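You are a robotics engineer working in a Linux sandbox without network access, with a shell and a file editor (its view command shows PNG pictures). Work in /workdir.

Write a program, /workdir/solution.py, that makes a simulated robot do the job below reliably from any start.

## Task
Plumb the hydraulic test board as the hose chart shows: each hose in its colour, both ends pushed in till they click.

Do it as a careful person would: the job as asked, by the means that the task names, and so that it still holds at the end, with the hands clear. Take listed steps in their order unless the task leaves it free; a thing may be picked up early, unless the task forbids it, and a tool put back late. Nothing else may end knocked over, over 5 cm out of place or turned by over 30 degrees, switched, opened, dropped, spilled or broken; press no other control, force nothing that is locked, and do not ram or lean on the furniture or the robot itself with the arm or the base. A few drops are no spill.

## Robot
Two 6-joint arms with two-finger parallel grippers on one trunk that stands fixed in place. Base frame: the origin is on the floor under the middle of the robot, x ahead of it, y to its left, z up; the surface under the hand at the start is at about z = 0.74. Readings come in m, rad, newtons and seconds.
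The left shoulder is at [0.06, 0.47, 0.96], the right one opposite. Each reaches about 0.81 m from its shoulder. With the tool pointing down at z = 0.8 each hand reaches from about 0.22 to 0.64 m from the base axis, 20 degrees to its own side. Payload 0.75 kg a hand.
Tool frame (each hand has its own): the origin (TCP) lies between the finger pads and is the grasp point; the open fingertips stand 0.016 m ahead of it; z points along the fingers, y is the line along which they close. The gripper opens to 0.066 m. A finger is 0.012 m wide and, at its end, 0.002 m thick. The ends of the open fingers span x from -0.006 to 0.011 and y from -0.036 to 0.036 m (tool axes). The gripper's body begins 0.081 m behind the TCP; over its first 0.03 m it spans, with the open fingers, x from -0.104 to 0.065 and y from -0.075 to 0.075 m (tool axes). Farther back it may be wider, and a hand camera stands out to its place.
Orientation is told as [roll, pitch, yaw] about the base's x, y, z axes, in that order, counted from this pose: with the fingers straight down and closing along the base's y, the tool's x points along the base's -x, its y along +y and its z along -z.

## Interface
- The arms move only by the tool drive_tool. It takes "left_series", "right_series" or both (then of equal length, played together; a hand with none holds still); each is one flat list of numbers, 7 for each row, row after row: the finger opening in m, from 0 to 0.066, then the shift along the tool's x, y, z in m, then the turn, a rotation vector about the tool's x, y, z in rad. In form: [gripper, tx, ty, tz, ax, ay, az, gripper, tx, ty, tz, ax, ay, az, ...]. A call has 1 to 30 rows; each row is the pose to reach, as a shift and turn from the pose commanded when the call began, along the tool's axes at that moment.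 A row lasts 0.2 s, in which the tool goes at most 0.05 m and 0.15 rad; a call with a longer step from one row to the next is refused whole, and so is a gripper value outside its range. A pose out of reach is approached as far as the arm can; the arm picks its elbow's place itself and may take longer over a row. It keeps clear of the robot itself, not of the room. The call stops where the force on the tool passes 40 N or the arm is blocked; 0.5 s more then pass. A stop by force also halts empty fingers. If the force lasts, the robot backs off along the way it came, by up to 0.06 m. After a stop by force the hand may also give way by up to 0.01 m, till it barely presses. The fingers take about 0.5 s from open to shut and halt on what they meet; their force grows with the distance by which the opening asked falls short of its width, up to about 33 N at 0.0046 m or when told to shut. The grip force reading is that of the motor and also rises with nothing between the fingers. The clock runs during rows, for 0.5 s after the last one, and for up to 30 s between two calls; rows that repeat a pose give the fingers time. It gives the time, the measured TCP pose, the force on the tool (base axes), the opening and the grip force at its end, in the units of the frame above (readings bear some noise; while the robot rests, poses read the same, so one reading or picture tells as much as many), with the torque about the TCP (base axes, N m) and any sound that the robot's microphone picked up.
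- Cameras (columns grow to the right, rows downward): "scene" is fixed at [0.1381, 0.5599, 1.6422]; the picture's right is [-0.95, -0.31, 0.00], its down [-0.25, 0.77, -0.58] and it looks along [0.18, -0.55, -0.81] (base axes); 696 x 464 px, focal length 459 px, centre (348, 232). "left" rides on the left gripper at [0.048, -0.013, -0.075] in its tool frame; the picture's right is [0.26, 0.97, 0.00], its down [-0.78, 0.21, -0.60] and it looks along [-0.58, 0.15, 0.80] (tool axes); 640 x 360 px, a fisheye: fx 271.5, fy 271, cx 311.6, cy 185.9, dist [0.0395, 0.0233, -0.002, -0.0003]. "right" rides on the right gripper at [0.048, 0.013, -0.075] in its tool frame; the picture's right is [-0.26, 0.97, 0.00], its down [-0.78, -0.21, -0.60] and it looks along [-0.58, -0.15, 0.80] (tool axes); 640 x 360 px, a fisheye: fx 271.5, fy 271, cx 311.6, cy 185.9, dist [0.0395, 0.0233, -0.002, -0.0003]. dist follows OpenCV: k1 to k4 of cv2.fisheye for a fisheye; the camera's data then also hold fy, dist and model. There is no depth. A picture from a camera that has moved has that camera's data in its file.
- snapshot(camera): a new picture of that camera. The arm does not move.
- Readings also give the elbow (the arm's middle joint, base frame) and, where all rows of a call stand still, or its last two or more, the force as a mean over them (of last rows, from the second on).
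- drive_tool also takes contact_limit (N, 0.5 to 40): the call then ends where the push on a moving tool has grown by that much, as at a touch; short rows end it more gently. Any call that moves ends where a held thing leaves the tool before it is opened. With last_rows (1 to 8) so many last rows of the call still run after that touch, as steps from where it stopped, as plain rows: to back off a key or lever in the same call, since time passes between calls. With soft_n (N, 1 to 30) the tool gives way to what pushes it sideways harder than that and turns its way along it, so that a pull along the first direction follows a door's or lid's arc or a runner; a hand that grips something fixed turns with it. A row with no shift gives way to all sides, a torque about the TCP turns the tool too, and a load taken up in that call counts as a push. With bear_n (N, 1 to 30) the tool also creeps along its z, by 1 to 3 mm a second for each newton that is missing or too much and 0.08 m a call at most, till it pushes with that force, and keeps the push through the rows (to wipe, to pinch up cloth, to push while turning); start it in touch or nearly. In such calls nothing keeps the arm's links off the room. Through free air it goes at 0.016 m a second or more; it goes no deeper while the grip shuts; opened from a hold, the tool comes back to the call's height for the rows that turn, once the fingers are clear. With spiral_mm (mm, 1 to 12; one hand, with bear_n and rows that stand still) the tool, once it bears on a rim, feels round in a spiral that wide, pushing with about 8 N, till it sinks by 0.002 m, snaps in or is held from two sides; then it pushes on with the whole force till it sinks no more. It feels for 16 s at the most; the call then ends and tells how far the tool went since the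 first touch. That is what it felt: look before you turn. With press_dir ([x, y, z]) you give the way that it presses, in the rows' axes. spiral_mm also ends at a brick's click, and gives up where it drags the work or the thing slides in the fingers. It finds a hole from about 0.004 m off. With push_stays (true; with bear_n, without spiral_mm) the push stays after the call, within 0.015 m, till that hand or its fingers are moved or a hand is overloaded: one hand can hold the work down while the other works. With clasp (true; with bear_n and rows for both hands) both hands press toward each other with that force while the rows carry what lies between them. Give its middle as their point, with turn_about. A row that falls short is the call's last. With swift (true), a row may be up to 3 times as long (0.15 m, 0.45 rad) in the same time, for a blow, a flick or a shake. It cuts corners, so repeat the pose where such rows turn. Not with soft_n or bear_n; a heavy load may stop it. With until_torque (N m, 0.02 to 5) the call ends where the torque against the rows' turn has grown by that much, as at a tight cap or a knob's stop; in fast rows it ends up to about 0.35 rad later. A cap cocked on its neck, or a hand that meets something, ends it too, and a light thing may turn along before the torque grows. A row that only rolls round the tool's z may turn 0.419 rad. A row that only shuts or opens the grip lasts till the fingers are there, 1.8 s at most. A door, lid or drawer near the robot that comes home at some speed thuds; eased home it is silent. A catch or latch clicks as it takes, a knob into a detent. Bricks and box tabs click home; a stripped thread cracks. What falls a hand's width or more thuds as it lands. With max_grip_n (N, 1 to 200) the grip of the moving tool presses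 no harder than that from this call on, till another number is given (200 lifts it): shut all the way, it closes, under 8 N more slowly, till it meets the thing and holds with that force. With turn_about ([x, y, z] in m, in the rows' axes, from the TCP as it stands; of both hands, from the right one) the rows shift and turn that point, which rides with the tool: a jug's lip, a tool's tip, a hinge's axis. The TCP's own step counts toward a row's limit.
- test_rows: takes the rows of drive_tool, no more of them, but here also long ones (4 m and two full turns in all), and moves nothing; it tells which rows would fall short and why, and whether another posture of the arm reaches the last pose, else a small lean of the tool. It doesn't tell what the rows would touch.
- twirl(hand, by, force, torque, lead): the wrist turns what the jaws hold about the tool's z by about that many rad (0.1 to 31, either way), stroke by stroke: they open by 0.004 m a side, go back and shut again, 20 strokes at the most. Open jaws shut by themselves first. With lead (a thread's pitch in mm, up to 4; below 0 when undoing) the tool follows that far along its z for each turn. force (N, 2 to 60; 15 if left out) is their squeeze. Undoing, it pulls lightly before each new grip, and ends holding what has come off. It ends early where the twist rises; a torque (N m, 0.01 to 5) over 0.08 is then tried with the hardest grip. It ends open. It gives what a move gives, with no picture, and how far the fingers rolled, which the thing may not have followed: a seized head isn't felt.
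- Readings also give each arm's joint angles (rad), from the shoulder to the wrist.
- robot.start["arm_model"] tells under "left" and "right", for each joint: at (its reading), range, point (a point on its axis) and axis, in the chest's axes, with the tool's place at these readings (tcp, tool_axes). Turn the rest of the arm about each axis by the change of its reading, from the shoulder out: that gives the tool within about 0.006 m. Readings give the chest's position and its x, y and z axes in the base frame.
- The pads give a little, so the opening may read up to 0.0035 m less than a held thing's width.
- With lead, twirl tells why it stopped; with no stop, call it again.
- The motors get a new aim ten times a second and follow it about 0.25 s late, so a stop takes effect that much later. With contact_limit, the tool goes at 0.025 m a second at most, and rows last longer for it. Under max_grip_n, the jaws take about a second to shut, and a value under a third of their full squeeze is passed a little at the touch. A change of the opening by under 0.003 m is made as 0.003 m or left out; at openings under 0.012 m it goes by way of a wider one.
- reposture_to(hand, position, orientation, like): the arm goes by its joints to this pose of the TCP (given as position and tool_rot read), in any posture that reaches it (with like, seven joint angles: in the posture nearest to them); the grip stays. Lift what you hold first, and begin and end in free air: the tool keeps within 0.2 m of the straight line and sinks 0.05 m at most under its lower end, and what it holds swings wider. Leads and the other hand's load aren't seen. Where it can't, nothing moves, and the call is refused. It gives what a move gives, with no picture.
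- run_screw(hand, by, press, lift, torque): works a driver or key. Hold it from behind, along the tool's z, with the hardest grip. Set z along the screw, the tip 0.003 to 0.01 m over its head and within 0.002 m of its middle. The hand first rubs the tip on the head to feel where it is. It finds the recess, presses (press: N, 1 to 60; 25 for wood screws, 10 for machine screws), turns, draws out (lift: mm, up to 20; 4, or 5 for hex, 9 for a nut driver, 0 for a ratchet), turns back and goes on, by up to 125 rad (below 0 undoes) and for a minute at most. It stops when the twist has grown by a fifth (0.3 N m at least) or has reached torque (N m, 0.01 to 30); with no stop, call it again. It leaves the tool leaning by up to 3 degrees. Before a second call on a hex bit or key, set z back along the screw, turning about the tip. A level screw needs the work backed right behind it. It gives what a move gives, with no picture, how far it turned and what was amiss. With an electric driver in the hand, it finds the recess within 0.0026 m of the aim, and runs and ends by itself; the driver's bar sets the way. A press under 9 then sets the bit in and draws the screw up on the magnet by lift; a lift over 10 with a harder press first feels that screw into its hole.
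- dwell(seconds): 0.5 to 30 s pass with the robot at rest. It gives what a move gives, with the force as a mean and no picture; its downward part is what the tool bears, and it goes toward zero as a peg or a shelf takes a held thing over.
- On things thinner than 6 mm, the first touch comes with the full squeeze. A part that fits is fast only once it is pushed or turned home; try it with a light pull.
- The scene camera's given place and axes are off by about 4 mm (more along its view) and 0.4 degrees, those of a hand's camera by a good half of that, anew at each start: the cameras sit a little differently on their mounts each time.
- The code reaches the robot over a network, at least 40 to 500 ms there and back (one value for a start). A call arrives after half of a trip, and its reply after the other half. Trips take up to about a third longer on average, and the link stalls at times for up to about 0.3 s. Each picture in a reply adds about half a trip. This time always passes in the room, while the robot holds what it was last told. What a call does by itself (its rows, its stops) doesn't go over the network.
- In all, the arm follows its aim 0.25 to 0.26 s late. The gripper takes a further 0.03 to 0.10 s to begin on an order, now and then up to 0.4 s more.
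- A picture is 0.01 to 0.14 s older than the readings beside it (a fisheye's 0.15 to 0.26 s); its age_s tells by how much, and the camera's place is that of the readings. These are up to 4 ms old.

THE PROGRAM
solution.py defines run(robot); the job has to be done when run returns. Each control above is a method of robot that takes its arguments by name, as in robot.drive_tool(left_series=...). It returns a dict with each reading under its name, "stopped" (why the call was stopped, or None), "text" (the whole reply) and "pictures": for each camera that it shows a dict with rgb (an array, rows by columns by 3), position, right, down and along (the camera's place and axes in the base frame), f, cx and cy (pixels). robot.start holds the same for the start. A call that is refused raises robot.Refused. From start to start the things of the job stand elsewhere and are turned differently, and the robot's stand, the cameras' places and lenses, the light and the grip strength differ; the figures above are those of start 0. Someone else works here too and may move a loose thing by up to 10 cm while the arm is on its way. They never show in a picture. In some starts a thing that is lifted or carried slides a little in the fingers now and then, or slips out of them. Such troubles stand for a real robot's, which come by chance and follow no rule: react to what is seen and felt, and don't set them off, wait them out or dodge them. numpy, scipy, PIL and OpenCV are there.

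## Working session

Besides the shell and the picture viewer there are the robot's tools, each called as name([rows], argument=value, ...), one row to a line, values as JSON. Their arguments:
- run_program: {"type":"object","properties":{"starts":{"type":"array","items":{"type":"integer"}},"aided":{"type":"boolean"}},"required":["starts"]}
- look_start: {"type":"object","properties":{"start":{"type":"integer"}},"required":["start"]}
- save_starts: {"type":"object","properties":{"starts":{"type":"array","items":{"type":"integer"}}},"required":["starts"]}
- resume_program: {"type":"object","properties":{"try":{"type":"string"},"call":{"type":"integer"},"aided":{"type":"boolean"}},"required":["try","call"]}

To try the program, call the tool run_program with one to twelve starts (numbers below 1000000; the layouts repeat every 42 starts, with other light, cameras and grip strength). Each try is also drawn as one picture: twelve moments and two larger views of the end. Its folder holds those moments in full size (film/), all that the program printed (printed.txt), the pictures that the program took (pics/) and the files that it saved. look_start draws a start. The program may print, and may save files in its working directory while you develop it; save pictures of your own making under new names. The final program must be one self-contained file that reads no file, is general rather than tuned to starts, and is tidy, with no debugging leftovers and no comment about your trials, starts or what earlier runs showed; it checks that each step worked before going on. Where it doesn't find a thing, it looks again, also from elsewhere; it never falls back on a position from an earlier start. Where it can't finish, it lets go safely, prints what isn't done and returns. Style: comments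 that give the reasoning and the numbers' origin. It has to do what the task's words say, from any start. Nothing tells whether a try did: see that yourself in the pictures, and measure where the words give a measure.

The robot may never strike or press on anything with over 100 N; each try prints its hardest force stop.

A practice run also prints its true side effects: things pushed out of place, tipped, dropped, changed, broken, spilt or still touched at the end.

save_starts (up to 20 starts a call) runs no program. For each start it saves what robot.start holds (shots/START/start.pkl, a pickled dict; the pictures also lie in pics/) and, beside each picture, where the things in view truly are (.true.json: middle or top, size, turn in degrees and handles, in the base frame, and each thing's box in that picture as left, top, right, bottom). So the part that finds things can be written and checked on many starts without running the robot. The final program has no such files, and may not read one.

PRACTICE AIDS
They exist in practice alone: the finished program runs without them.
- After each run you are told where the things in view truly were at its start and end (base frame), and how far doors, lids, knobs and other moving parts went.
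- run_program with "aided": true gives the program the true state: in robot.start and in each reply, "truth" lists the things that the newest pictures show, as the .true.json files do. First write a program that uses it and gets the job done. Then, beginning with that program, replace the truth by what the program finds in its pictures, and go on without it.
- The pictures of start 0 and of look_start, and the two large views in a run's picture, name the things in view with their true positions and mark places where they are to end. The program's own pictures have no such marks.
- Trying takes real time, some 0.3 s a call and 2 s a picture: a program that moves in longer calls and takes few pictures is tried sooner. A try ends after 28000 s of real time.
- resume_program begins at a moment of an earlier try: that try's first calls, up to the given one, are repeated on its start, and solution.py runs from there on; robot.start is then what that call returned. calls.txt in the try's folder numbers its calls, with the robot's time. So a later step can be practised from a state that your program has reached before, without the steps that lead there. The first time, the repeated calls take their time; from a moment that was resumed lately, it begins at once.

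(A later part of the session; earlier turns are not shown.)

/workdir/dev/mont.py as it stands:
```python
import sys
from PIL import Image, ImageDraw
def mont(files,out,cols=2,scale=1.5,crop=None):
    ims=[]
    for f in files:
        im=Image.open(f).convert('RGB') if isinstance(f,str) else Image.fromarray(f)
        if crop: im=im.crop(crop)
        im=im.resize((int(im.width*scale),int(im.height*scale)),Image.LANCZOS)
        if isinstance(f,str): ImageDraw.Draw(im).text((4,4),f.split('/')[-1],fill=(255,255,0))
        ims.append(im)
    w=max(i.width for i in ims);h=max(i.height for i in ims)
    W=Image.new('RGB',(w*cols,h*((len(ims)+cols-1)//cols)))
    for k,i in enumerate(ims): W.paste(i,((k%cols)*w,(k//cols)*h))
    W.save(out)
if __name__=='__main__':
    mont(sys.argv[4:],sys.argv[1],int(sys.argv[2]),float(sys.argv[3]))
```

```bash
cd /workdir/dev; cat odd.sh; cat brief.sh; cat mk.sh; cat go.py; cat lib.py; ls ../runs 2>/dev/null | tail; ls ..
```

```text
#!/bin/bash
# odd.sh run : only the steps that were not plain
bash /workdir/dev/brief.sh $1 | sed -E 's/pick\[[^]]*\]/pk/g; s/ t\([^)]*\)/ t/g; s/push\([^)]*\)/p/g; s/rock\([^)]*\)/rock/g; s/<[0-9]+ pull[^>]*>/pull/g; s/ az-?[0-9]+//' | tail -n +2 | grep -vE ': (\? )?(cl\? )?pk (OUT )?(laid|t t( t)? SNAP p)$|passes \[\]|inspect (left|right):$' | cut -c1-260
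#!/bin/bash
# brief.sh run : one line per step
python3 - "$1" <<'P'
import sys,re,glob
d=glob.glob('/workdir/runs/%s*'%sys.argv[1])[0]; line=''
for l in open(d+'/log.txt'):
    l=l.rstrip(); m=re.match(r'(\d+) (\d+)s\s+(.*)',l)
    if not m: print(l[:200]); continue
    c,t,r=m.groups(); w=r.split()
    if r.startswith('=='): print(line); line='%s %ss %s:'%(c,t,r[3:].replace('anchor ','@').replace('@None',''))
    elif w[0]=='tap': line+=' t(%s,%s,%s)'%tuple(w[2:5])
    elif w[0] in('push','rock'): line+=' %s(%s)'%(w[0],w[4])
    elif w[0]=='HEARD': line+=' '+' '.join(w[1:]).upper()
    elif w[0]=='STOPPED': line+=' STOP@'+c
    elif w[0]=='picked': m=re.search(r'dip (\S+) s (\S+).*theta (\S+) back (\S+) n (\S+) y \S+ w (\S+)',r); line+=' pick[dip%s s%s th%s b%s n%s w%.1f]'%(*m.groups()[:5],float(m.group(6))*1000)
    elif w[0]=='hold:': line+=' slide'+w[2] if abs(float(w[2]))>1 else ''
    elif w[0]=='above': line+=' LOOSE' if 'LOOSE' in r and 'plug' in line else ''; line+=' MOVED' if float(re.search(r'now (\S+)',r).group(1))<0.45 else ''
    elif w[0]=='close': line+=' cl?' if float(re.search(r' s (\S+)',r).group(1))<=0.58 else ''
    elif w[0]=='loose': line+=' ?'
    elif w[0]=='lookout': line+=' L'
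    elif w[0]=='port': line+=' az'+r.split(' az ')[1].split()[0]
    elif w[0]=='laid': line+=' laid'
    elif w[0]=='draw': line+=' OUT' if float(w[-1])>0.004 else ' noOUT'
    elif w[0] in('ck','rings','near','landing','dangle'): pass
    else: line+=' <%s %s>'%(c,r[:110])
print(line)
P
#!/bin/bash
# mk.sh : library + driver + harness -> solution.py
cd /workdir; (cat src/[1-8]*.py dev/go.py; echo "CFG = $(cat dev/cfg.txt)"; cat dev/harness.py) > solution.py; python3 -m py_compile solution.py


_final_run = run
DROPS = {}
_travel = Room.travel
def _dropping_travel(self, arm, goal, load=None, heights=(0, 1.1), **how):
    if load is not None and DROPS and arm.width > 0.001 and np.isfinite(goal).all() and DROPS['rng'].random() < DROPS['p']:
        path = arm.route(self.way(arm, goal, arm.width, load, heights), 0.025); f = DROPS['rng'].uniform(0.1, 1.0)
        arm.send(arm.aims(path[:int(len(path) * f) + 1])); arm.grip(0.03); arm.send(arm.aims([arm.q] * 4)); arm.grip(0)
        log('DEVDROP %.2f' % f, self.board.from_base(arm.pose[0]).round(3), 'w', arm.width)
    return _travel(self, arm, goal, load, heights, **how)
Room.travel = _dropping_travel
BLIND = {}
_tethered = Job.tethered_ends
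def _blind_ends(self, hand, colour, anchor, expected):
    if BLIND.get(anchor, 0) > 0:
        BLIND[anchor] -= 1; log('DEVBLIND'); return iter(())
    return _tethered(self, hand, colour, anchor, expected)
Job.tethered_ends = _blind_ends
def run(robot):
    cfg = CFG
    k = os.getcwd().split('start')[-1]; k = int(k) if k.isdigit() else -1
    LIMIT[0] = cfg.get('limit', 1e9)
    if k in cfg.get('drops', {}): DROPS.update(p=cfg['drops'][k], rng=np.random.default_rng(k + cfg.get('seed', 0)))
    BLIND.update({a: 2 for a in cfg.get('blind', {}).get(k, '')})
    if k in cfg:
        job = restore(robot, *cfg[k]); LIMIT[0] = robot.start.get('t', 0) + cfg.get('limit', 1e9)
        exec(cfg.get('do', 'job.plumb_all(); job.finish()'))
    elif k in cfg.get('do', {}):
        job = Job(robot); job.calibrate(); checkpoint(job); exec(cfg['do'][k])
    else:
        _final_run(robot)
    log('END')
import glob,pickle,time,os,sys
from PIL import Image
exec(''.join(open(f).read() for f in sorted(glob.glob('/workdir/src/[1-8]*.py'))))
from mont import mont
np.set_printoptions(precision=4,suppress=True,linewidth=200)
def load(run):
    d=glob.glob(f'/workdir/runs/{run}*')[0]; L=pickle.load(open(d+'/log.pkl','rb')); by={}
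    for f in sorted(glob.glob(d+'/pics/*.png')):
        im=np.array(Image.open(f).convert('RGB')); by[int(im.astype(np.int64).sum())]=im
    for n,kw,rep in L:
        if isinstance(rep,dict):
            for p in rep['pictures'].values(): p['rgb']=by.get(p['rgb'])
    return L
class Stub: pass
def all_views(run,state,start=None):
    L=load(run); r=Stub(); r.start=start or L[0][2]; arms=[Arm(r,'left'),Arm(r,'right')]
    for a,e in zip(arms,state['e']): a.errors=e
    out=[]
    for k,(n,kw,rep) in enumerate(L):
        if not isinstance(rep,dict): continue
        for a in arms:
            if 'left_position' in rep: a.note(rep)
        for a in arms:
            if a.side in rep['pictures'] and rep['pictures'][a.side]['rgb'] is not None:
                v=a.view_of(rep['pictures'][a.side]); v.call=k; v.poses={x.side:x.pose for x in arms}; v.truth=rep.get('truth'); out.append(v)
    return out
def rect(v,origin,ex,ey,xr,yr,step,grid=0.02,gamma=0.5):
    xs=np.arange(*xr,step); ys=np.arange(*yr,step)[::-1]
    P=origin+xs[None,:,None]*ex+ys[:,None,None]*ey
    im=cv2.remap(v.rgb,v.project(P).astype(np.float32),None,cv2.INTER_CUBIC); im=(255*(im/255.)**gamma).astype(np.uint8).copy()
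    for g in np.arange(np.ceil(xr[0]/grid),xr[1]/grid):
        c=int(round((g*grid-xr[0])/step)); im[::3,min(c,im.shape[1]-1)]=(255,0,0); cv2.putText(im,'%d'%round(g*grid*1000),(c,10),0,0.35,(0,0,255))
    for g in np.arange(np.ceil(yr[0]/grid),yr[1]/grid):
        c=int(round((ys[0]-g*grid)/step)); im[min(max(c,0),len(im)-1),::3]=(255,0,0); cv2.putText(im,'%d'%round(g*grid*1000),(0,c),0,0.35,(0,0,255))
    return im
class _U(pickle.Unpickler):
    def persistent_load(s,k): return Stub() if k=='robot' else globals()[k]
exec('def upgrade'+open('/workdir/dev/harness.py').read().split('def upgrade')[1])
def cks(run): return sorted(int(f.split('ck_')[1][:-4]) for f in glob.glob(f'/workdir/runs/{run}*/ck_*'))
def ck(run,call=None): return upgrade(_U(open(glob.glob(f'/workdir/runs/{run}*/ck_{call or cks(run)[0]}.pkl')[0],'rb')).load())
def views(run):
    job=ck(run); V=all_views(run,{'e':[h.arm.errors for h in job.hands]})
    for v in V: v.gains=job.hands[v.arm.side=='right'].arm.gains
    return job,{v.call:v for v in V}
def log(*a): pass
def show(p): return 'mid %s az %.1f dip %.1f s %.2f'%(p.middle.round(4),azimuth(p.axis)/DEG,-np.arcsin(p.axis[2])/DEG,p.score)
def overlay(v,plug,scale=7,half=48):
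    c=v.project(plug.middle).astype(int); x0,y0=c-half
    M=np.array([[scale,0,-x0*scale+scale/2],[0,scale,-y0*scale+scale/2]],float)
    im=cv2.warpAffine(v.rgb,M,(2*half*scale,2*half*scale),flags=cv2.INTER_CUBIC); im=(255*(im/255.)**0.7).astype(np.uint8)
    F=frames(plug.axis,UP+[1e-3,0,0])
    for s,r in ((0,0.0003),(0.002,NIPPLE_R),(NIPPLE_END,COLLAR_R),(COLLAR_END,COLLAR_R),(COLLAR_END,BODY_R),(BODY_END,BODY_R),(PLUG_LENGTH,0.003)):
        for a in np.arange(6)*60*DEG+30*DEG+plug.roll:
            p=v.project(plug.at(s)+r*(np.cos(a)*F[:,0]+np.sin(a)*F[:,1]))@M[:,:2].T+M[:,2]; cv2.circle(im,tuple(p.astype(int)),2,(0,255,255) if np.cos(a)>-0.1 else (255,0,255),-1)
    return im
041_start42
041_start43
041_start44
041_start45
041_start46
041_start47
041_start52
041_start53
041_start57
041_start61
__pycache__
dev
pics
runs
shots
solution.py
src
start0
v
```

```bash
cd /workdir/dev; sed -i 's/            c=re.search(r.close look mid \\\[(.\*?)\\\] az (\\S+) dip (\\S+) s (\\S+).,b)/&\n            if not c: print(d[-11:],a.split()[2],"NO CLOSE LOOK"); continue/' m9.py; python m9.py 40 2>&1 | grep -E '^04[01]_start[0-9]+ [34] |NO CLOSE|^side|^front|^    '; for r in 42 43 44 45 46 47 52 53 57 61; do echo "--- $r"; bash odd.sh 041_start$r; done
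```

```text
040_start13 3 B [ 0.302 -0.037] az  -90 land [0.036 0.187] err [ 0.009 -0.001  0.007] paz   90 dip  33 s 0.68 dangle [-0.124  0.042] 175 20 
040_start13 4 B [ 0.302 -0.037] az   75 land [0.075 0.21 ] err [ 0.025 -0.015  0.002] paz  102 dip  23 s 0.71 dangle [-0.112  0.051] -170 20 
040_start18 3 B [0.304 0.011] az  -80 land [0.037 0.186] err [ 0.013 -0.007  0.01 ] paz   99 dip  36 s 0.67 dangle [-0.123  0.036] 177 20 
040_start18 4 B [0.304 0.011] az   90 land [0.016 0.227] err [ 0.008 -0.025  0.001] paz  112 dip  13 s 0.75 dangle [-0.121  0.064] -165 20 
040_start19 3 B [ 0.303 -0.038] az  -85 land [-0.006  0.19 ] err [ 0.042 -0.067  0.012] paz  111 dip   0 s 0.66 dangle [-0.128  0.021] -175 20 LOOSE
040_start19 2 NO CLOSE LOOK
040_start19 T NO CLOSE LOOK
040_start19 4 NO CLOSE LOOK
040_start19 4 B [ 0.303 -0.038] az   85 land [0.015 0.226] err [ 0.043  0.014 -0.   ] paz  101 dip   3 s 0.70 dangle [-0.08   0.129] -130 20 
040_start19 6 NO CLOSE LOOK
040_start51 3 B [0.297 0.013] az  -85 land [0.038 0.187] err [-0.002 -0.056  0.011] paz  110 dip   0 s 0.70 dangle [-0.121  0.042] 176 20 LOOSE
040_start51 4 B [0.297 0.013] az  115 land [0.016 0.226] err [ 0.019 -0.018  0.002] paz  100 dip  11 s 0.73 dangle [-0.122  0.058] -168 20 
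041_start42 3 B [0.298 0.016] az  -85 land [0.036 0.186] err [ 0.007 -0.004  0.01 ] paz   90 dip   7 s 0.80 dangle [-0.123  0.053] 171 20 
041_start42 4 B [0.298 0.016] az   90 land [0.052 0.219] err [0.036 0.01  0.002] paz   93 dip  23 s 0.68 dangle [-0.11   0.069] -162 20 
041_start43 3 B [ 0.355 -0.037] az  -10 land [0.007 0.19 ] err [0.006 0.002 0.002] paz  112 dip  22 s 0.70 dangle [-0.12  -0.007] -163 20 
041_start43 4 B [ 0.355 -0.037] az   25 land [0.063 0.214] err [ 0.027 -0.006  0.002] paz  107 dip  15 s 0.70 dangle [-0.116  0.045] -172 20 
041_start44 3 B [ 0.303 -0.036] az  -85 land [0.038 0.187] err [ 0.005 -0.001  0.006] paz  103 dip  34 s 0.61 dangle [-0.122  0.019] -175 20 
041_start44 4 B [ 0.303 -0.036] az   80 land [0.016 0.226] err [-0.001 -0.023  0.001] paz  123 dip   9 s 0.62 dangle [-0.126  0.029] 179 20 
041_start45 3 B [ 0.356 -0.038] az  -20 land [0.038 0.186] err [0.009 0.002 0.005] paz   87 dip  33 s 0.63 dangle [-0.12   0.048] 173 20 
041_start45 4 B [ 0.356 -0.038] az   15 land [0.015 0.226] err [ 0.02  -0.005 -0.   ] paz  115 dip  10 s 0.71 dangle [-0.122  0.053] -169 20 
041_start46 3 B [0.346 0.067] az  -10 land [0.006 0.19 ] err [-0.    -0.003  0.007] paz  115 dip  23 s 0.70 dangle [-0.127  0.024] -178 20 
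041_start46 4 B [0.346 0.067] az   15 land [0.019 0.226] err [0.027 0.01  0.005] paz  115 dip  16 s 0.66 dangle [-0.126  0.032] -179 21 
041_start47 3 B [0.301 0.064] az  -85 land [0.036 0.187] err [-0.002 -0.041  0.01 ] paz  107 dip   0 s 0.70 dangle [-0.124  0.044] 174 20 
041_start47 3 B [0.301 0.064] az  -85 land [0.036 0.187] err [-0.007 -0.046  0.015] paz  -58 dip   6 s 0.51 dangle [-0.075 -0.069] -128 20 
041_start47 4 B [0.301 0.064] az   85 land [0.019 0.226] err [ 0.027 -0.03   0.003] paz  110 dip  16 s 0.70 dangle [-0.119  0.059] -167 20 
041_start52 3 B [0.303 0.071] az  -85 land [0.034 0.188] err [ 0.006 -0.026  0.011] paz   93 dip   0 s 0.77 dangle [-0.121  0.007] -170 20 LOOSE
041_start52 4 B [0.303 0.071] az   95 land [0.021 0.225] err [0.048 0.002 0.005] paz  107 dip  17 s 0.74 dangle [-0.119  0.064] -165 20 
041_start53 3 B [ 0.302 -0.034] az  -85 land [0.035 0.187] err [ 0.002 -0.03   0.011] paz  100 dip  -2 s 0.73 dangle [-0.126  0.019] -175 20 LOOSE
041_start53 4 B [ 0.302 -0.034] az   75 land [0.087 0.204] err [ 0.033 -0.013  0.003] paz   93 dip  24 s 0.66 dangle [-0.112  0.045] -172 20 
041_start57 3 B [0.3   0.012] az  -80 land [0.039 0.186] err [ 0.011 -0.01   0.012] paz  100 dip  36 s 0.66 dangle [-0.121  0.054] 170 20 
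041_start57 4 B [0.3   0.012] az   80 land [0.016 0.226] err [ 0.007 -0.021 -0.   ] paz  119 dip  10 s 0.65 dangle [-0.121 -0.005] 164 20 
041_start61 3 B [ 0.304 -0.039] az  -85 land [-0.006  0.19 ] err [ 0.027 -0.019  0.011] paz  111 dip   0 s 0.78 dangle [-0.125  0.007] -169 20 
041_start61 4 B [ 0.304 -0.039] az   85 land [0.015 0.226] err [ 0.009 -0.027  0.001] paz  115 dip  16 s 0.74 dangle [-0.125  0.044] -175 20 
front 24 [0.022 0.004] [0.016 0.022]
    P 3 [0.016 0.01 ] [0.003 0.036]
    T 3 [0.045 0.027] [0.004 0.022]
    1 3 [-0.001  0.016] [0.017 0.011]
    2 3 [0.021 0.009] [0.007 0.008]
    3 3 [0.005 0.   ] [0.004 0.002]
    4 3 [ 0.025 -0.   ] [0.003 0.007]
    5 3 [ 0.028 -0.01 ] [0.008 0.005]
    6 3 [ 0.036 -0.022] [0.003 0.01 ]
side 89 [ 0.016 -0.022] [0.018 0.024]
    P 12 [ 0.01  -0.043] [0.008 0.026]
    T 11 [ 0.015 -0.024] [0.028 0.018]
    1 11 [ 0.009 -0.004] [0.021 0.018]
    2 11 [0.02 0.01] [0.019 0.005]
    3 11 [ 0.011 -0.024] [0.013 0.022]
    4 11 [ 0.023 -0.013] [0.015 0.014]
    5 11 [ 0.025 -0.035] [0.004 0.016]
    6 11 [ 0.02  -0.038] [0.019 0.014]
--- 42
42 88s passes [('yellow', 'right'), ('blue', 'right'), ('white', 'left')]:
244 478s plug yellow boom rod @2: ? pk slide3.5 t t SNAP p
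269 526s plug yellow 1 : pk t t p SNAP rock
404 776s plug red pump @P: ? pk noOUT t t SNAP p
510 979s plug white bucket base @5: ? pk OUT t t t t SNAP p
599 1158s inspect right: <604 END> <604 real 2628 cpu 52>
--- 43
42 88s passes [('yellow', 'right'), ('blue', 'right'), ('white', 'left')]:
60 125s receive yellow left: pk <78 REFUSED reposture_to it found no way there; nothing moved> laid
140 285s receive blue left: pk <158 REFUSED reposture_to it found no way there; nothing moved> laid
171 348s passes [('white', 'left')]:
171 348s give white left: L L L L L L L L L L L L L L L L
208 411s receive white right: <212 on board 0 0 ['mid [ 0.4452 -0.1496  0.7944] az -138 dip 34 s 0.42', 'mid [0.3587 0.0277 0.7945] az -112 dip 4> <214 on board 0 0.1000 ['mid [ 0.3577 -0.1687  0.7992] az 159 dip 67 s 0.43', 'mid [ 0.4443 -0.1606  0.7985] az -
274 524s plug yellow 2 : pk slide2.0 t t SNAP p
321 609s plug yellow 1 : cl? pk slide1.5 t t SNAP p
345 651s plug yellow boom base @1: ? pk slide3.5 t t t t t t p rock rock slide-6.5 laid
381 727s plug yellow boom base @1: LOOSE pk laid
565 1068s plug white 5 : <572 on board 0 0 ['mid [0.3617 0.0402 0.7921] az -94 dip 27 s 0.55', 'mid [ 0.3611 -0.1331  0.7963] az 99 dip 54 s> OUT <576 TROUBLE 4.6188 3> cl? <581 on board 0 0.1000 ['mid [0.3655 0.0459 0.7802] az -36 dip 32 s 0.44', 'mid [ 0.357
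629 1214s plug white 6 : L pk t t SNAP p
688 1332s inspect right: <693 END> <693 real 2919 cpu 73>
--- 44
42 90s passes [('yellow', 'right'), ('blue', 'right'), ('white', 'left')]:
185 374s plug green stick base @3: ? pk slide1.5 t t t t t t t SNAP p
268 540s plug yellow 1 : pk t t t t t t t t t t p rock rock t t t t t t p rock rock laid
422 838s plug red P : pk t t p rock rock slide-2.5 laid
531 1042s plug green stick rod @4: ? OUT pk OUT t t SNAP p
672 1326s inspect right: <677 END> <677 real 2916 cpu 57>
--- 45
42 90s passes [('yellow', 'right'), ('blue', 'right'), ('white', 'left')]:
60 127s receive yellow left: pk <76 REFUSED reposture_to it found no way there; nothing moved> laid
138 288s receive blue left: pk <154 REFUSED reposture_to it found no way there; nothing moved> laid
189 385s plug green stick base @3: ? pk slide4.0 t t t t t t t SNAP p
363 718s plug red P : OUT pk OUT t t SNAP p
438 863s plug green stick rod @4: ? pk OUT slide5.0 t t t t t t t p rock rock slide-5.5 laid
570 1120s plug white bucket rod @6: ? OUT pk OUT t t SNAP p
605 1198s inspect right: <610 END> <610 real 2731 cpu 54>
--- 46
38 83s passes [('yellow', 'right'), ('blue', 'right'), ('white', 'left')]:
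116 240s give blue right: <122 crowded 0> pk laid
163 327s passes [('green', 'right')]:
163 327s give green right: STOP@174 pk pk pk laid
237 452s passes [('green', 'left')]:
347 661s plug yellow boom rod @2: ? <349 AMBIGUOUS> ? pk t t SNAP p
471 885s plug red P : L pk L OUT LOOSE pk L LOOSE pk laid
528 982s plug red P : pk t t p SNAP rock
551 1026s plug red pump @P: ? MOVED ? pk slide-1.5 t t SNAP p
611 1129s plug green stick rod @4: ? pk t t p SNAP rock
660 1224s plug white bucket base @5: ? pk t t p SNAP rock
687 1277s plug white 6 : pk t t p SNAP rock
714 1323s plug white bucket rod @6: ? pk OUT t t p rock rock slide-4.0 laid
747 1393s plug white bucket rod @6: pk t t p rock rock slide-4.0 laid
776 1445s plug white bucket rod @6: pk t t p rock rock slide-2.5 laid
837 1557s inspect right: <842 END> <842 real 3430 cpu 79>
--- 47
42 95s passes [('yellow', 'right'), ('blue', 'right'), ('white', 'left')]:
118 270s give blue right: <124 crowded 0> pk laid
187 406s plug green stick base @3: ? ? ? ? ? ? ? ? ? ? ? ? ? ? pull POP pull laid
241 542s plug green 3 : <252 crowded 0> <252 crowded 0> LOOSE pk laid
286 637s plug green stick base @3: ? ? cl? ? ? ? ? ? cl? MOVED ? ? ? ? ? ? ? cl? MOVED pk t t SNAP p
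409 923s plug yellow 1 : pk slide1.5 t t SNAP p
462 1030s plug blue T : L L <474 TROUBLE 4.6670 3> pk noOUT t t SNAP p
743 1620s inspect right: <748 END> <748 real 3430 cpu 76>
--- 52
38 84s passes [('yellow', 'right'), ('blue', 'right'), ('white', 'left')]:
183 369s plug green stick base @3: ? LOOSE pk laid
385 739s plug red P : OUT pk OUT t t SNAP p
572 1093s plug white bucket rod @6: ? pk noOUT <586 TROUBLE 4.0154 3> t t t t p SNAP rock
608 1168s inspect right: <613 END> <613 real 2709 cpu 53>
--- 53
42 87s passes [('yellow', 'right'), ('blue', 'right'), ('white', 'left')]:
160 317s plug green 3 : pk t t t t t SNAP p
187 364s plug green stick base @3: ? LOOSE pk laid
207 398s plug green stick base @3: pk t t t t SNAP p
256 490s plug yellow boom rod @2: ? pk slide2.0 t t SNAP p
387 723s plug red P : pk t t t t t t SNAP p
419 784s plug red pump @P: ? OUT pk OUT t t SNAP p
503 941s plug white 5 : pk t t p SNAP rock
530 987s plug white bucket base @5: ? pk OUT t t p SNAP rock
558 1044s plug white 6 : pk t t p rock rock slide-5.0 laid
615 1145s plug white bucket rod @6: ? pk noOUT <631 TROUBLE 4.0054 3> t t p rock rock slide-6.5 laid
650 1208s plug white bucket rod @6: cl? ? pk OUT t t SNAP p
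686 1275s inspect right: <691 END> <691 real 2916 cpu 61>
--- 57
42 88s passes [('yellow', 'right'), ('blue', 'right'), ('white', 'left')]:
391 748s plug red pump @P: ? pk OUT t t t p rock rock slide-6.0 laid
426 818s plug red pump @P: cl? ? pk t t SNAP p
618 1166s inspect right: <623 END> <623 real 2621 cpu 55>
--- 61
42 88s passes [('yellow', 'right'), ('blue', 'right'), ('white', 'left')]:
162 325s plug green 3 : pk t t p SNAP rock
336 644s plug blue T : <344 crowded 0> <344 crowded 0> LOOSE pk laid
380 724s plug blue tank @T: ? pk slide-1.5 t t SNAP p
539 1020s plug white bucket base @5: ? OUT pk OUT t t p SNAP rock
629 1191s inspect right: <634 END> <634 real 2635 cpu 57>
```

```bash
cd /workdir/dev; cat ed.py; cat harness.py; cat ../src/40_plugs.py
```

```text
def sub(p,a,b,n=1):
    p={'G':'10_geometry','B':'20_board','V':'30_view','P':'40_plugs','A':'50_arm','C':'55_calibration','R':'60_room','H':'70_hand','J':'80_job'}.get(p,p); p=p if '/' in p else f'/workdir/src/{p}.py'
    s=open(p).read(); assert s.count(a)>=1,(p,a); assert n!=1 or s.count(a)==1,(p,a,s.count(a)); open(p,'w').write(s.replace(a,b))


# ---- development harness (not part of the final program)
import pickle, time, traceback, os
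np.set_printoptions(precision=4, suppress=True, linewidth=200)
_inner_run = run
class Rec:
    def __init__(s, robot, past=()):
        s.r = robot; s.Refused = robot.Refused; s.log = [('start', {}, s.slim(robot.start))]; s.start = robot.start
    def slim(s, rep):
        rep = dict(rep); rep['pictures'] = {k: {**p, 'rgb': int(np.asarray(p['rgb'], np.int64).sum())} for k, p in rep.get('pictures', {}).items()}
        return rep
    def __getattr__(s, name):
        def call(**kw):
            try: rep = getattr(s.r, name)(**kw)
            except s.Refused as e:
                s.log.append((name, kw, str(e))); raise
            s.log.append((name, kw, s.slim(rep)))
            if 't' in rep: NOW[0] = rep['t']
            NOW[1] += 1
            return rep
        return call
class Limit(BaseException): pass
LIMIT = [1e9]
NOW = [0, 0]; LOG = []
def log(*a):
    LOG.append('%d %.0fs ' % (NOW[1] + BASE[0], NOW[0]) + ' '.join(('%.4f' % x if isinstance(x, float) else str(x)) for x in a))
    with open('log.txt', 'a') as f: f.write(LOG[-1] + '\n')
def said(rep):
    return ' | '.join(l for l in rep['text'].split('\n') if not l.startswith(('left_', 'right_', 'chest', 't:')))
def run(robot):
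    r = Rec(robot); t0 = time.time(); c0 = time.process_time()
    try: _inner_run(r)
    except Limit: log('LIMIT')
    except Exception: print(traceback.format_exc()[-1500:]); log(traceback.format_exc())
    finally:
        log('real %.0f cpu %.0f' % (time.time() - t0, time.process_time() - c0))
        pickle.dump(r.log, open('log.pkl', 'wb'))
class _P(pickle.Pickler):
    def persistent_id(s, o):
        if isinstance(o, type) and globals().get(o.__name__) is o and o.__module__ == __name__: return o.__name__
        if type(o).__name__ in ('Rec', 'Stub', 'Replay'): return 'robot'
def checkpoint(obj, name=None):
    with open(name or 'ck_%d.pkl' % (NOW[1] + BASE[0]), 'wb') as f: _P(f).dump(obj)
    log('  ck')
    if NOW[0] > LIMIT[0]: raise Limit()
BASE = [0]
def restore(robot, run, call):
    import glob
    class U(pickle.Unpickler):
        def persistent_load(s, k): return robot if k == 'robot' else globals()[k]
    BASE[0] = call; open('base.txt', 'w').write(str(call))
    return upgrade(U(open(glob.glob('/workdir/runs/%s*/ck_%d.pkl' % (run, call))[0], 'rb')).load())
def show(p): return 'mid %s az %.0f dip %.0f s %.2f' % (p.middle.round(4), azimuth(p.axis) / DEG, -np.arcsin(p.axis[2]) / DEG, p.score)
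def inhand(h):
    n = np.array([h.axis[2], 0, -h.axis[0]]); d = h.tip - PINCH
    return 'theta %.1f back %.1f n %.1f' % (np.arctan2(h.axis[0], h.axis[2]) / DEG, d @ h.axis * 1000, d @ n * 1000)
def truths(arm, colour):
    for n, kw, rep in arm.robot.log[::-1]:
        if isinstance(rep, dict) and rep.get('pictures'): return [t for t in rep.get('truth', []) if t['name'] == colour + ' hose end']
    return []
def tell(arm, colour, plug):
    ts = truths(arm, colour)
    if not ts: return ''
    t = min(ts, key=lambda t: norm(np.array(t['centre']) - plug.middle))
    return '[true %s dip %d]' % (((np.array(t['centre']) - plug.middle) * 1000).round(1), 90 - t['tilt'])
def upgrade(job):
    for h in job.hands:
        a = h.arm
        if not hasattr(h, 'awkward'): h.awkward = np.zeros((0, 3))
        if 'shoulder' in a.__dict__: a.nominal = a.__dict__.pop('shoulder'); a.errors = np.r_[a.errors, 0, 0, 0]
    for h in job.hands: h.__dict__.setdefault('resting', {})
    return job


# ------------------------------------------------------------------ plugs
# A plug is found by laying its outline over the pictures.  The outline is a set of point pairs,
# one just inside and one just outside an edge; a pair counts where the inside has the right
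# material and the outside differs from it.

class Plug:
    def __init__(self, tip, axis, score=0.0, roll=0.0):
        self.tip, self.axis, self.score, self.roll = np.array(tip, float), unit(axis), score, roll

    def at(self, back):
        return self.tip - back * self.axis

    @property
    def middle(self):
        return self.at(PLUG_LENGTH / 2)


BODY, BRASS, STEEL = range(3)


def outline_table():
    """Rows: distance from the tip, radius, is it a hexagon, angle round the axis from the line of
    sight, the edge's normal (to the side, toward the tip), material inside, weight, rim or not."""
    rows = []
    for s in (-1, 1):
        side = s * np.pi / 2
        rows += [(b, BODY_R, 1, side, s, 0, BODY, 1, 0) for b in (0.0165, 0.02, 0.0235, 0.027, 0.0297)]
        rows += [(b, r, 0, side, 0.87 * s, -0.5, BODY, 1, 0) for b, r in ((0.0325, 0.0051), (0.0348, 0.0038))]
        rows += [(0.0395, HOSE_R + 0.0002, 0, side, s, 0, BODY, 0.7, 0)]
        rows += [(b, COLLAR_R, 1, side, s, 0, BRASS, 1, 0) for b in (0.0105, 0.0125)]
        rows += [(b, NIPPLE_R, 0, side, s, 0, STEEL, 1, 0) for b in (0.0035, 0.006)]
        rows += [(COLLAR_END, 0.0064, 0, s * a * DEG, 0, -1, BRASS, 1, 0) for a in (12, 38)]
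        rows += [(NIPPLE_END, 0.0066, 0, s * a * DEG, 0, 1, BRASS, 1, 1) for a in (36, 54)]
    rows += [(0.0, 0.0, 0, 0, 0, 1, STEEL, 2, 0)]
    return np.array(rows, np.float32).T


OUTLINE = outline_table()


def outline_fit(view, colour, tips, axes, rolls, blur):
    """Per hypothesis: the weighted sum of good pairs, and of pairs that can be seen at all."""
    back, radius, hexagon, angle, aside, ahead, material, weight, rim = OUTLINE
    sight = view.position - (tips - PLUG_LENGTH / 2 * axes)
    distance = norm(sight)
    sight = sight / distance[:, None]
    facing = dot(sight, axes)
    toward = unit(sight - facing[:, None] * axes)
    across = np.cross(axes, toward)
    # A hexagon looks between 0.87 and 1 times as wide as it is from corner to corner.
    level = unit(np.cross(axes, [0.02, 0.01, 1.0]))
    phase = np.arctan2(dot(np.cross(level, across), axes), dot(level, across)) - rolls
    width = np.cos((phase + np.pi / 6) % (np.pi / 3) - np.pi / 6)
    r = radius * (1 + hexagon * (width[:, None] - 1))
    # Seen from ahead, the collar's outline is the far rim of its face.
    near = r * np.cos(angle) * np.where((rim > 0) & (facing[:, None] > 0), -1, 1)
    gap = np.maximum(blur, 1.3 * distance / view.focal[0])[:, None] * np.where(material == STEEL, 0.8, 1)
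    gap = np.minimum(gap, np.where(material == BODY, 0.004, 0.0025))
    lengthwise = unit(axes - facing[:, None] * sight)

    def mix(*terms):
        return sum(k[..., None].astype(np.float32) * v[:, None].astype(np.float32) for k, v in terms)

    edge = tips[:, None].astype(np.float32) + mix((-back, axes), (near, toward), (r * np.sin(angle), across))
    normal = mix((gap * aside, across), (gap * ahead, lengthwise))
    inside, outside = view.project(edge - normal), view.project(edge + normal)
    key = ("stack", colour)
    if key not in view.maps:
        view.maps[key] = np.dstack([view.colour(colour), view.colour("brass"), view.colour("steel"), view.free])
    a, b = view.read(view.maps[key], inside), view.read(view.maps[key], outside)
    pick = np.arange(len(back)), material.astype(int)
    step = view.read(view.lab(), inside) - view.read(view.lab(), outside)
    contrast = np.sqrt(dot(step, step))
    right, also = a[:, pick[0], pick[1]], b[:, pick[0], pick[1]]
    good = right * (0.7 * contrast / (contrast + 14) + 0.3 * (1 - also)) / 0.8
    seen = weight * a[..., 3] * ramp(np.abs(facing), 0.97, 0.85)[:, None]
    return (good * seen).sum(1), seen.sum(1)


def plug_scores(views, colour, tips, axes, rolls, blur):
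    """About 0.8 for a plug in plain view; what is hidden counts as a middling 0.3."""
    good, seen = np.sum([outline_fit(v, colour, tips, axes, rolls, blur) for v in views], 0)
    whole = OUTLINE[7].sum()
    missing = 0.2 * whole + 0.25 * (len(views) * whole - seen)
    return (good + 0.3 * missing) / (seen + missing)


def refine_plug(views, colour, plug, spread, swing, penalty, rounds=12, count=160):
    """Cross-entropy search round `plug`: `spread` in metres, `swing` in radians."""
    rng = np.random.default_rng(0)
    frame = np.linalg.svd(plug.axis[None])[2][1:]
    mean = np.r_[plug.middle, 0, 0, plug.roll]
    cov = np.diag(np.r_[np.ones(3) * spread, swing, swing, 0.4] ** 2)
    floor = np.diag(np.r_[np.ones(3) * 0.0001, 0.004, 0.004, 0.02] ** 2)

    def poses(x):
        axes = unit(plug.axis + x[:, 3:5] @ frame)
        return x[:, :3] + axes * PLUG_LENGTH / 2, axes, x[:, 5]

    for k in range(rounds):
        x = rng.multivariate_normal(mean, cov + floor, count)
        x[0] = mean
        tips, axes, rolls = poses(x)
        value = plug_scores(views, colour, tips, axes, rolls, max(0.0006, np.max(spread) * 0.7 ** (k + 1)))
        value -= penalty(tips, axes)
        best = x[np.argsort(-value)[:count // 7]]
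        cov = 0.35 * cov + 0.65 * (best - mean).T @ (best - mean) / len(best)
        mean = best.mean(0)
    tips, axes, rolls = poses(mean[None])
    return Plug(tips[0], axes[0], float(plug_scores(views, colour, tips, axes, rolls, 0.0008)[0]), rolls[0])


def plug_seeds(view, colour, level):
    """Pixels inside patches of the colour that are as thick as a plug and have brass beside them."""
    depth = cv2.distanceTransform((view.colour(colour) * view.free > 0.45).astype(np.uint8), cv2.DIST_L2, 5)
    brass = cv2.distanceTransform((view.colour("brass") < 0.45).astype(np.uint8), cv2.DIST_L2, 5)
    rows, cols = np.nonzero(depth > 1.5)
    pixels = np.c_[cols, rows].astype(float)
    size = norm(view.on_level(pixels, level) - view.position) / view.focal[0]    # metres a pixel
    thick = depth[rows, cols] * size
    keep = np.nonzero((thick > 0.0032) & (brass[rows, cols] * size < 0.016) & (size < 0.0018))[0]
    seeds = []
    for k in keep[np.argsort(-np.minimum(thick[keep], 0.006) + 0.1 * np.abs(brass[rows, cols] * size - 0.008)[keep])]:
        if depth[rows[k], cols[k]] > 0:
            seeds.append(pixels[k])
            cv2.circle(depth, (int(cols[k]), int(rows[k])), int(0.005 / size[k]), 0, -1)
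    return np.reshape(seeds, (-1, 2))


def find_plugs(views, colour, levels, dips, allowed, penalty, most=6):
    """Plugs of a colour whose middle is near one of `levels` and that point down by about one
    of `dips`, among the places that `allowed` passes; best first."""
    turns = heading(np.arange(18) * 20 * DEG)
    directions = np.concatenate([np.cos(d) * turns[::1 if d < 1 else 2] + np.sin(d) * DOWN for d in dips])
    points = [v.on_level(plug_seeds(v, colour, np.mean(levels))[:, None], np.array(levels)) for v in views]
    points = np.concatenate([p.reshape(-1, 3) for p in points])
    points = points[allowed(points)][:700] if len(points) else points
    if not len(points):
        return []
    axes = np.tile(directions, (len(points), 1))
    tips = np.repeat(points, len(directions), 0) + 0.022 * axes
    value = np.concatenate([plug_scores(views, colour, tips[k:k + 4000], axes[k:k + 4000], 0.26, 0.0028)
                            for k in range(0, len(tips), 4000)])
    value -= penalty(tips, axes)
    found = []
    for _ in range(2 * most):
        k = int(np.argmax(value))
        if value[k] < 0.33:
            break
        plug = refine_plug(views, colour, Plug(tips[k], axes[k]), 0.003, 0.2, penalty, count=120)
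        value[(norm(tips - 0.018 * axes - (tips[k] - 0.018 * axes[k])) < 0.012) & (axes @ axes[k] > 0)] = 0
        # With its collar hidden, any stretch of hose close to the camera would pass for a plug.
        if any(view.sees(plug.at(COLLAR_END)) > 0.5 for view in views):
            found.append(plug)

    def apart(a, b):
        aside = max(norm(np.cross(a.middle - b.middle, unit(a.middle - view.position))) for view in views)
        return aside > (0.011 if a.axis @ b.axis > 0 else 0.02)

    best = []
    for plug in sorted(found, key=lambda p: penalty(p.tip[None], p.axis[None])[0] - p.score):
        if all(apart(plug, other) for other in best):
            best.append(plug)
    return best[:most]
```

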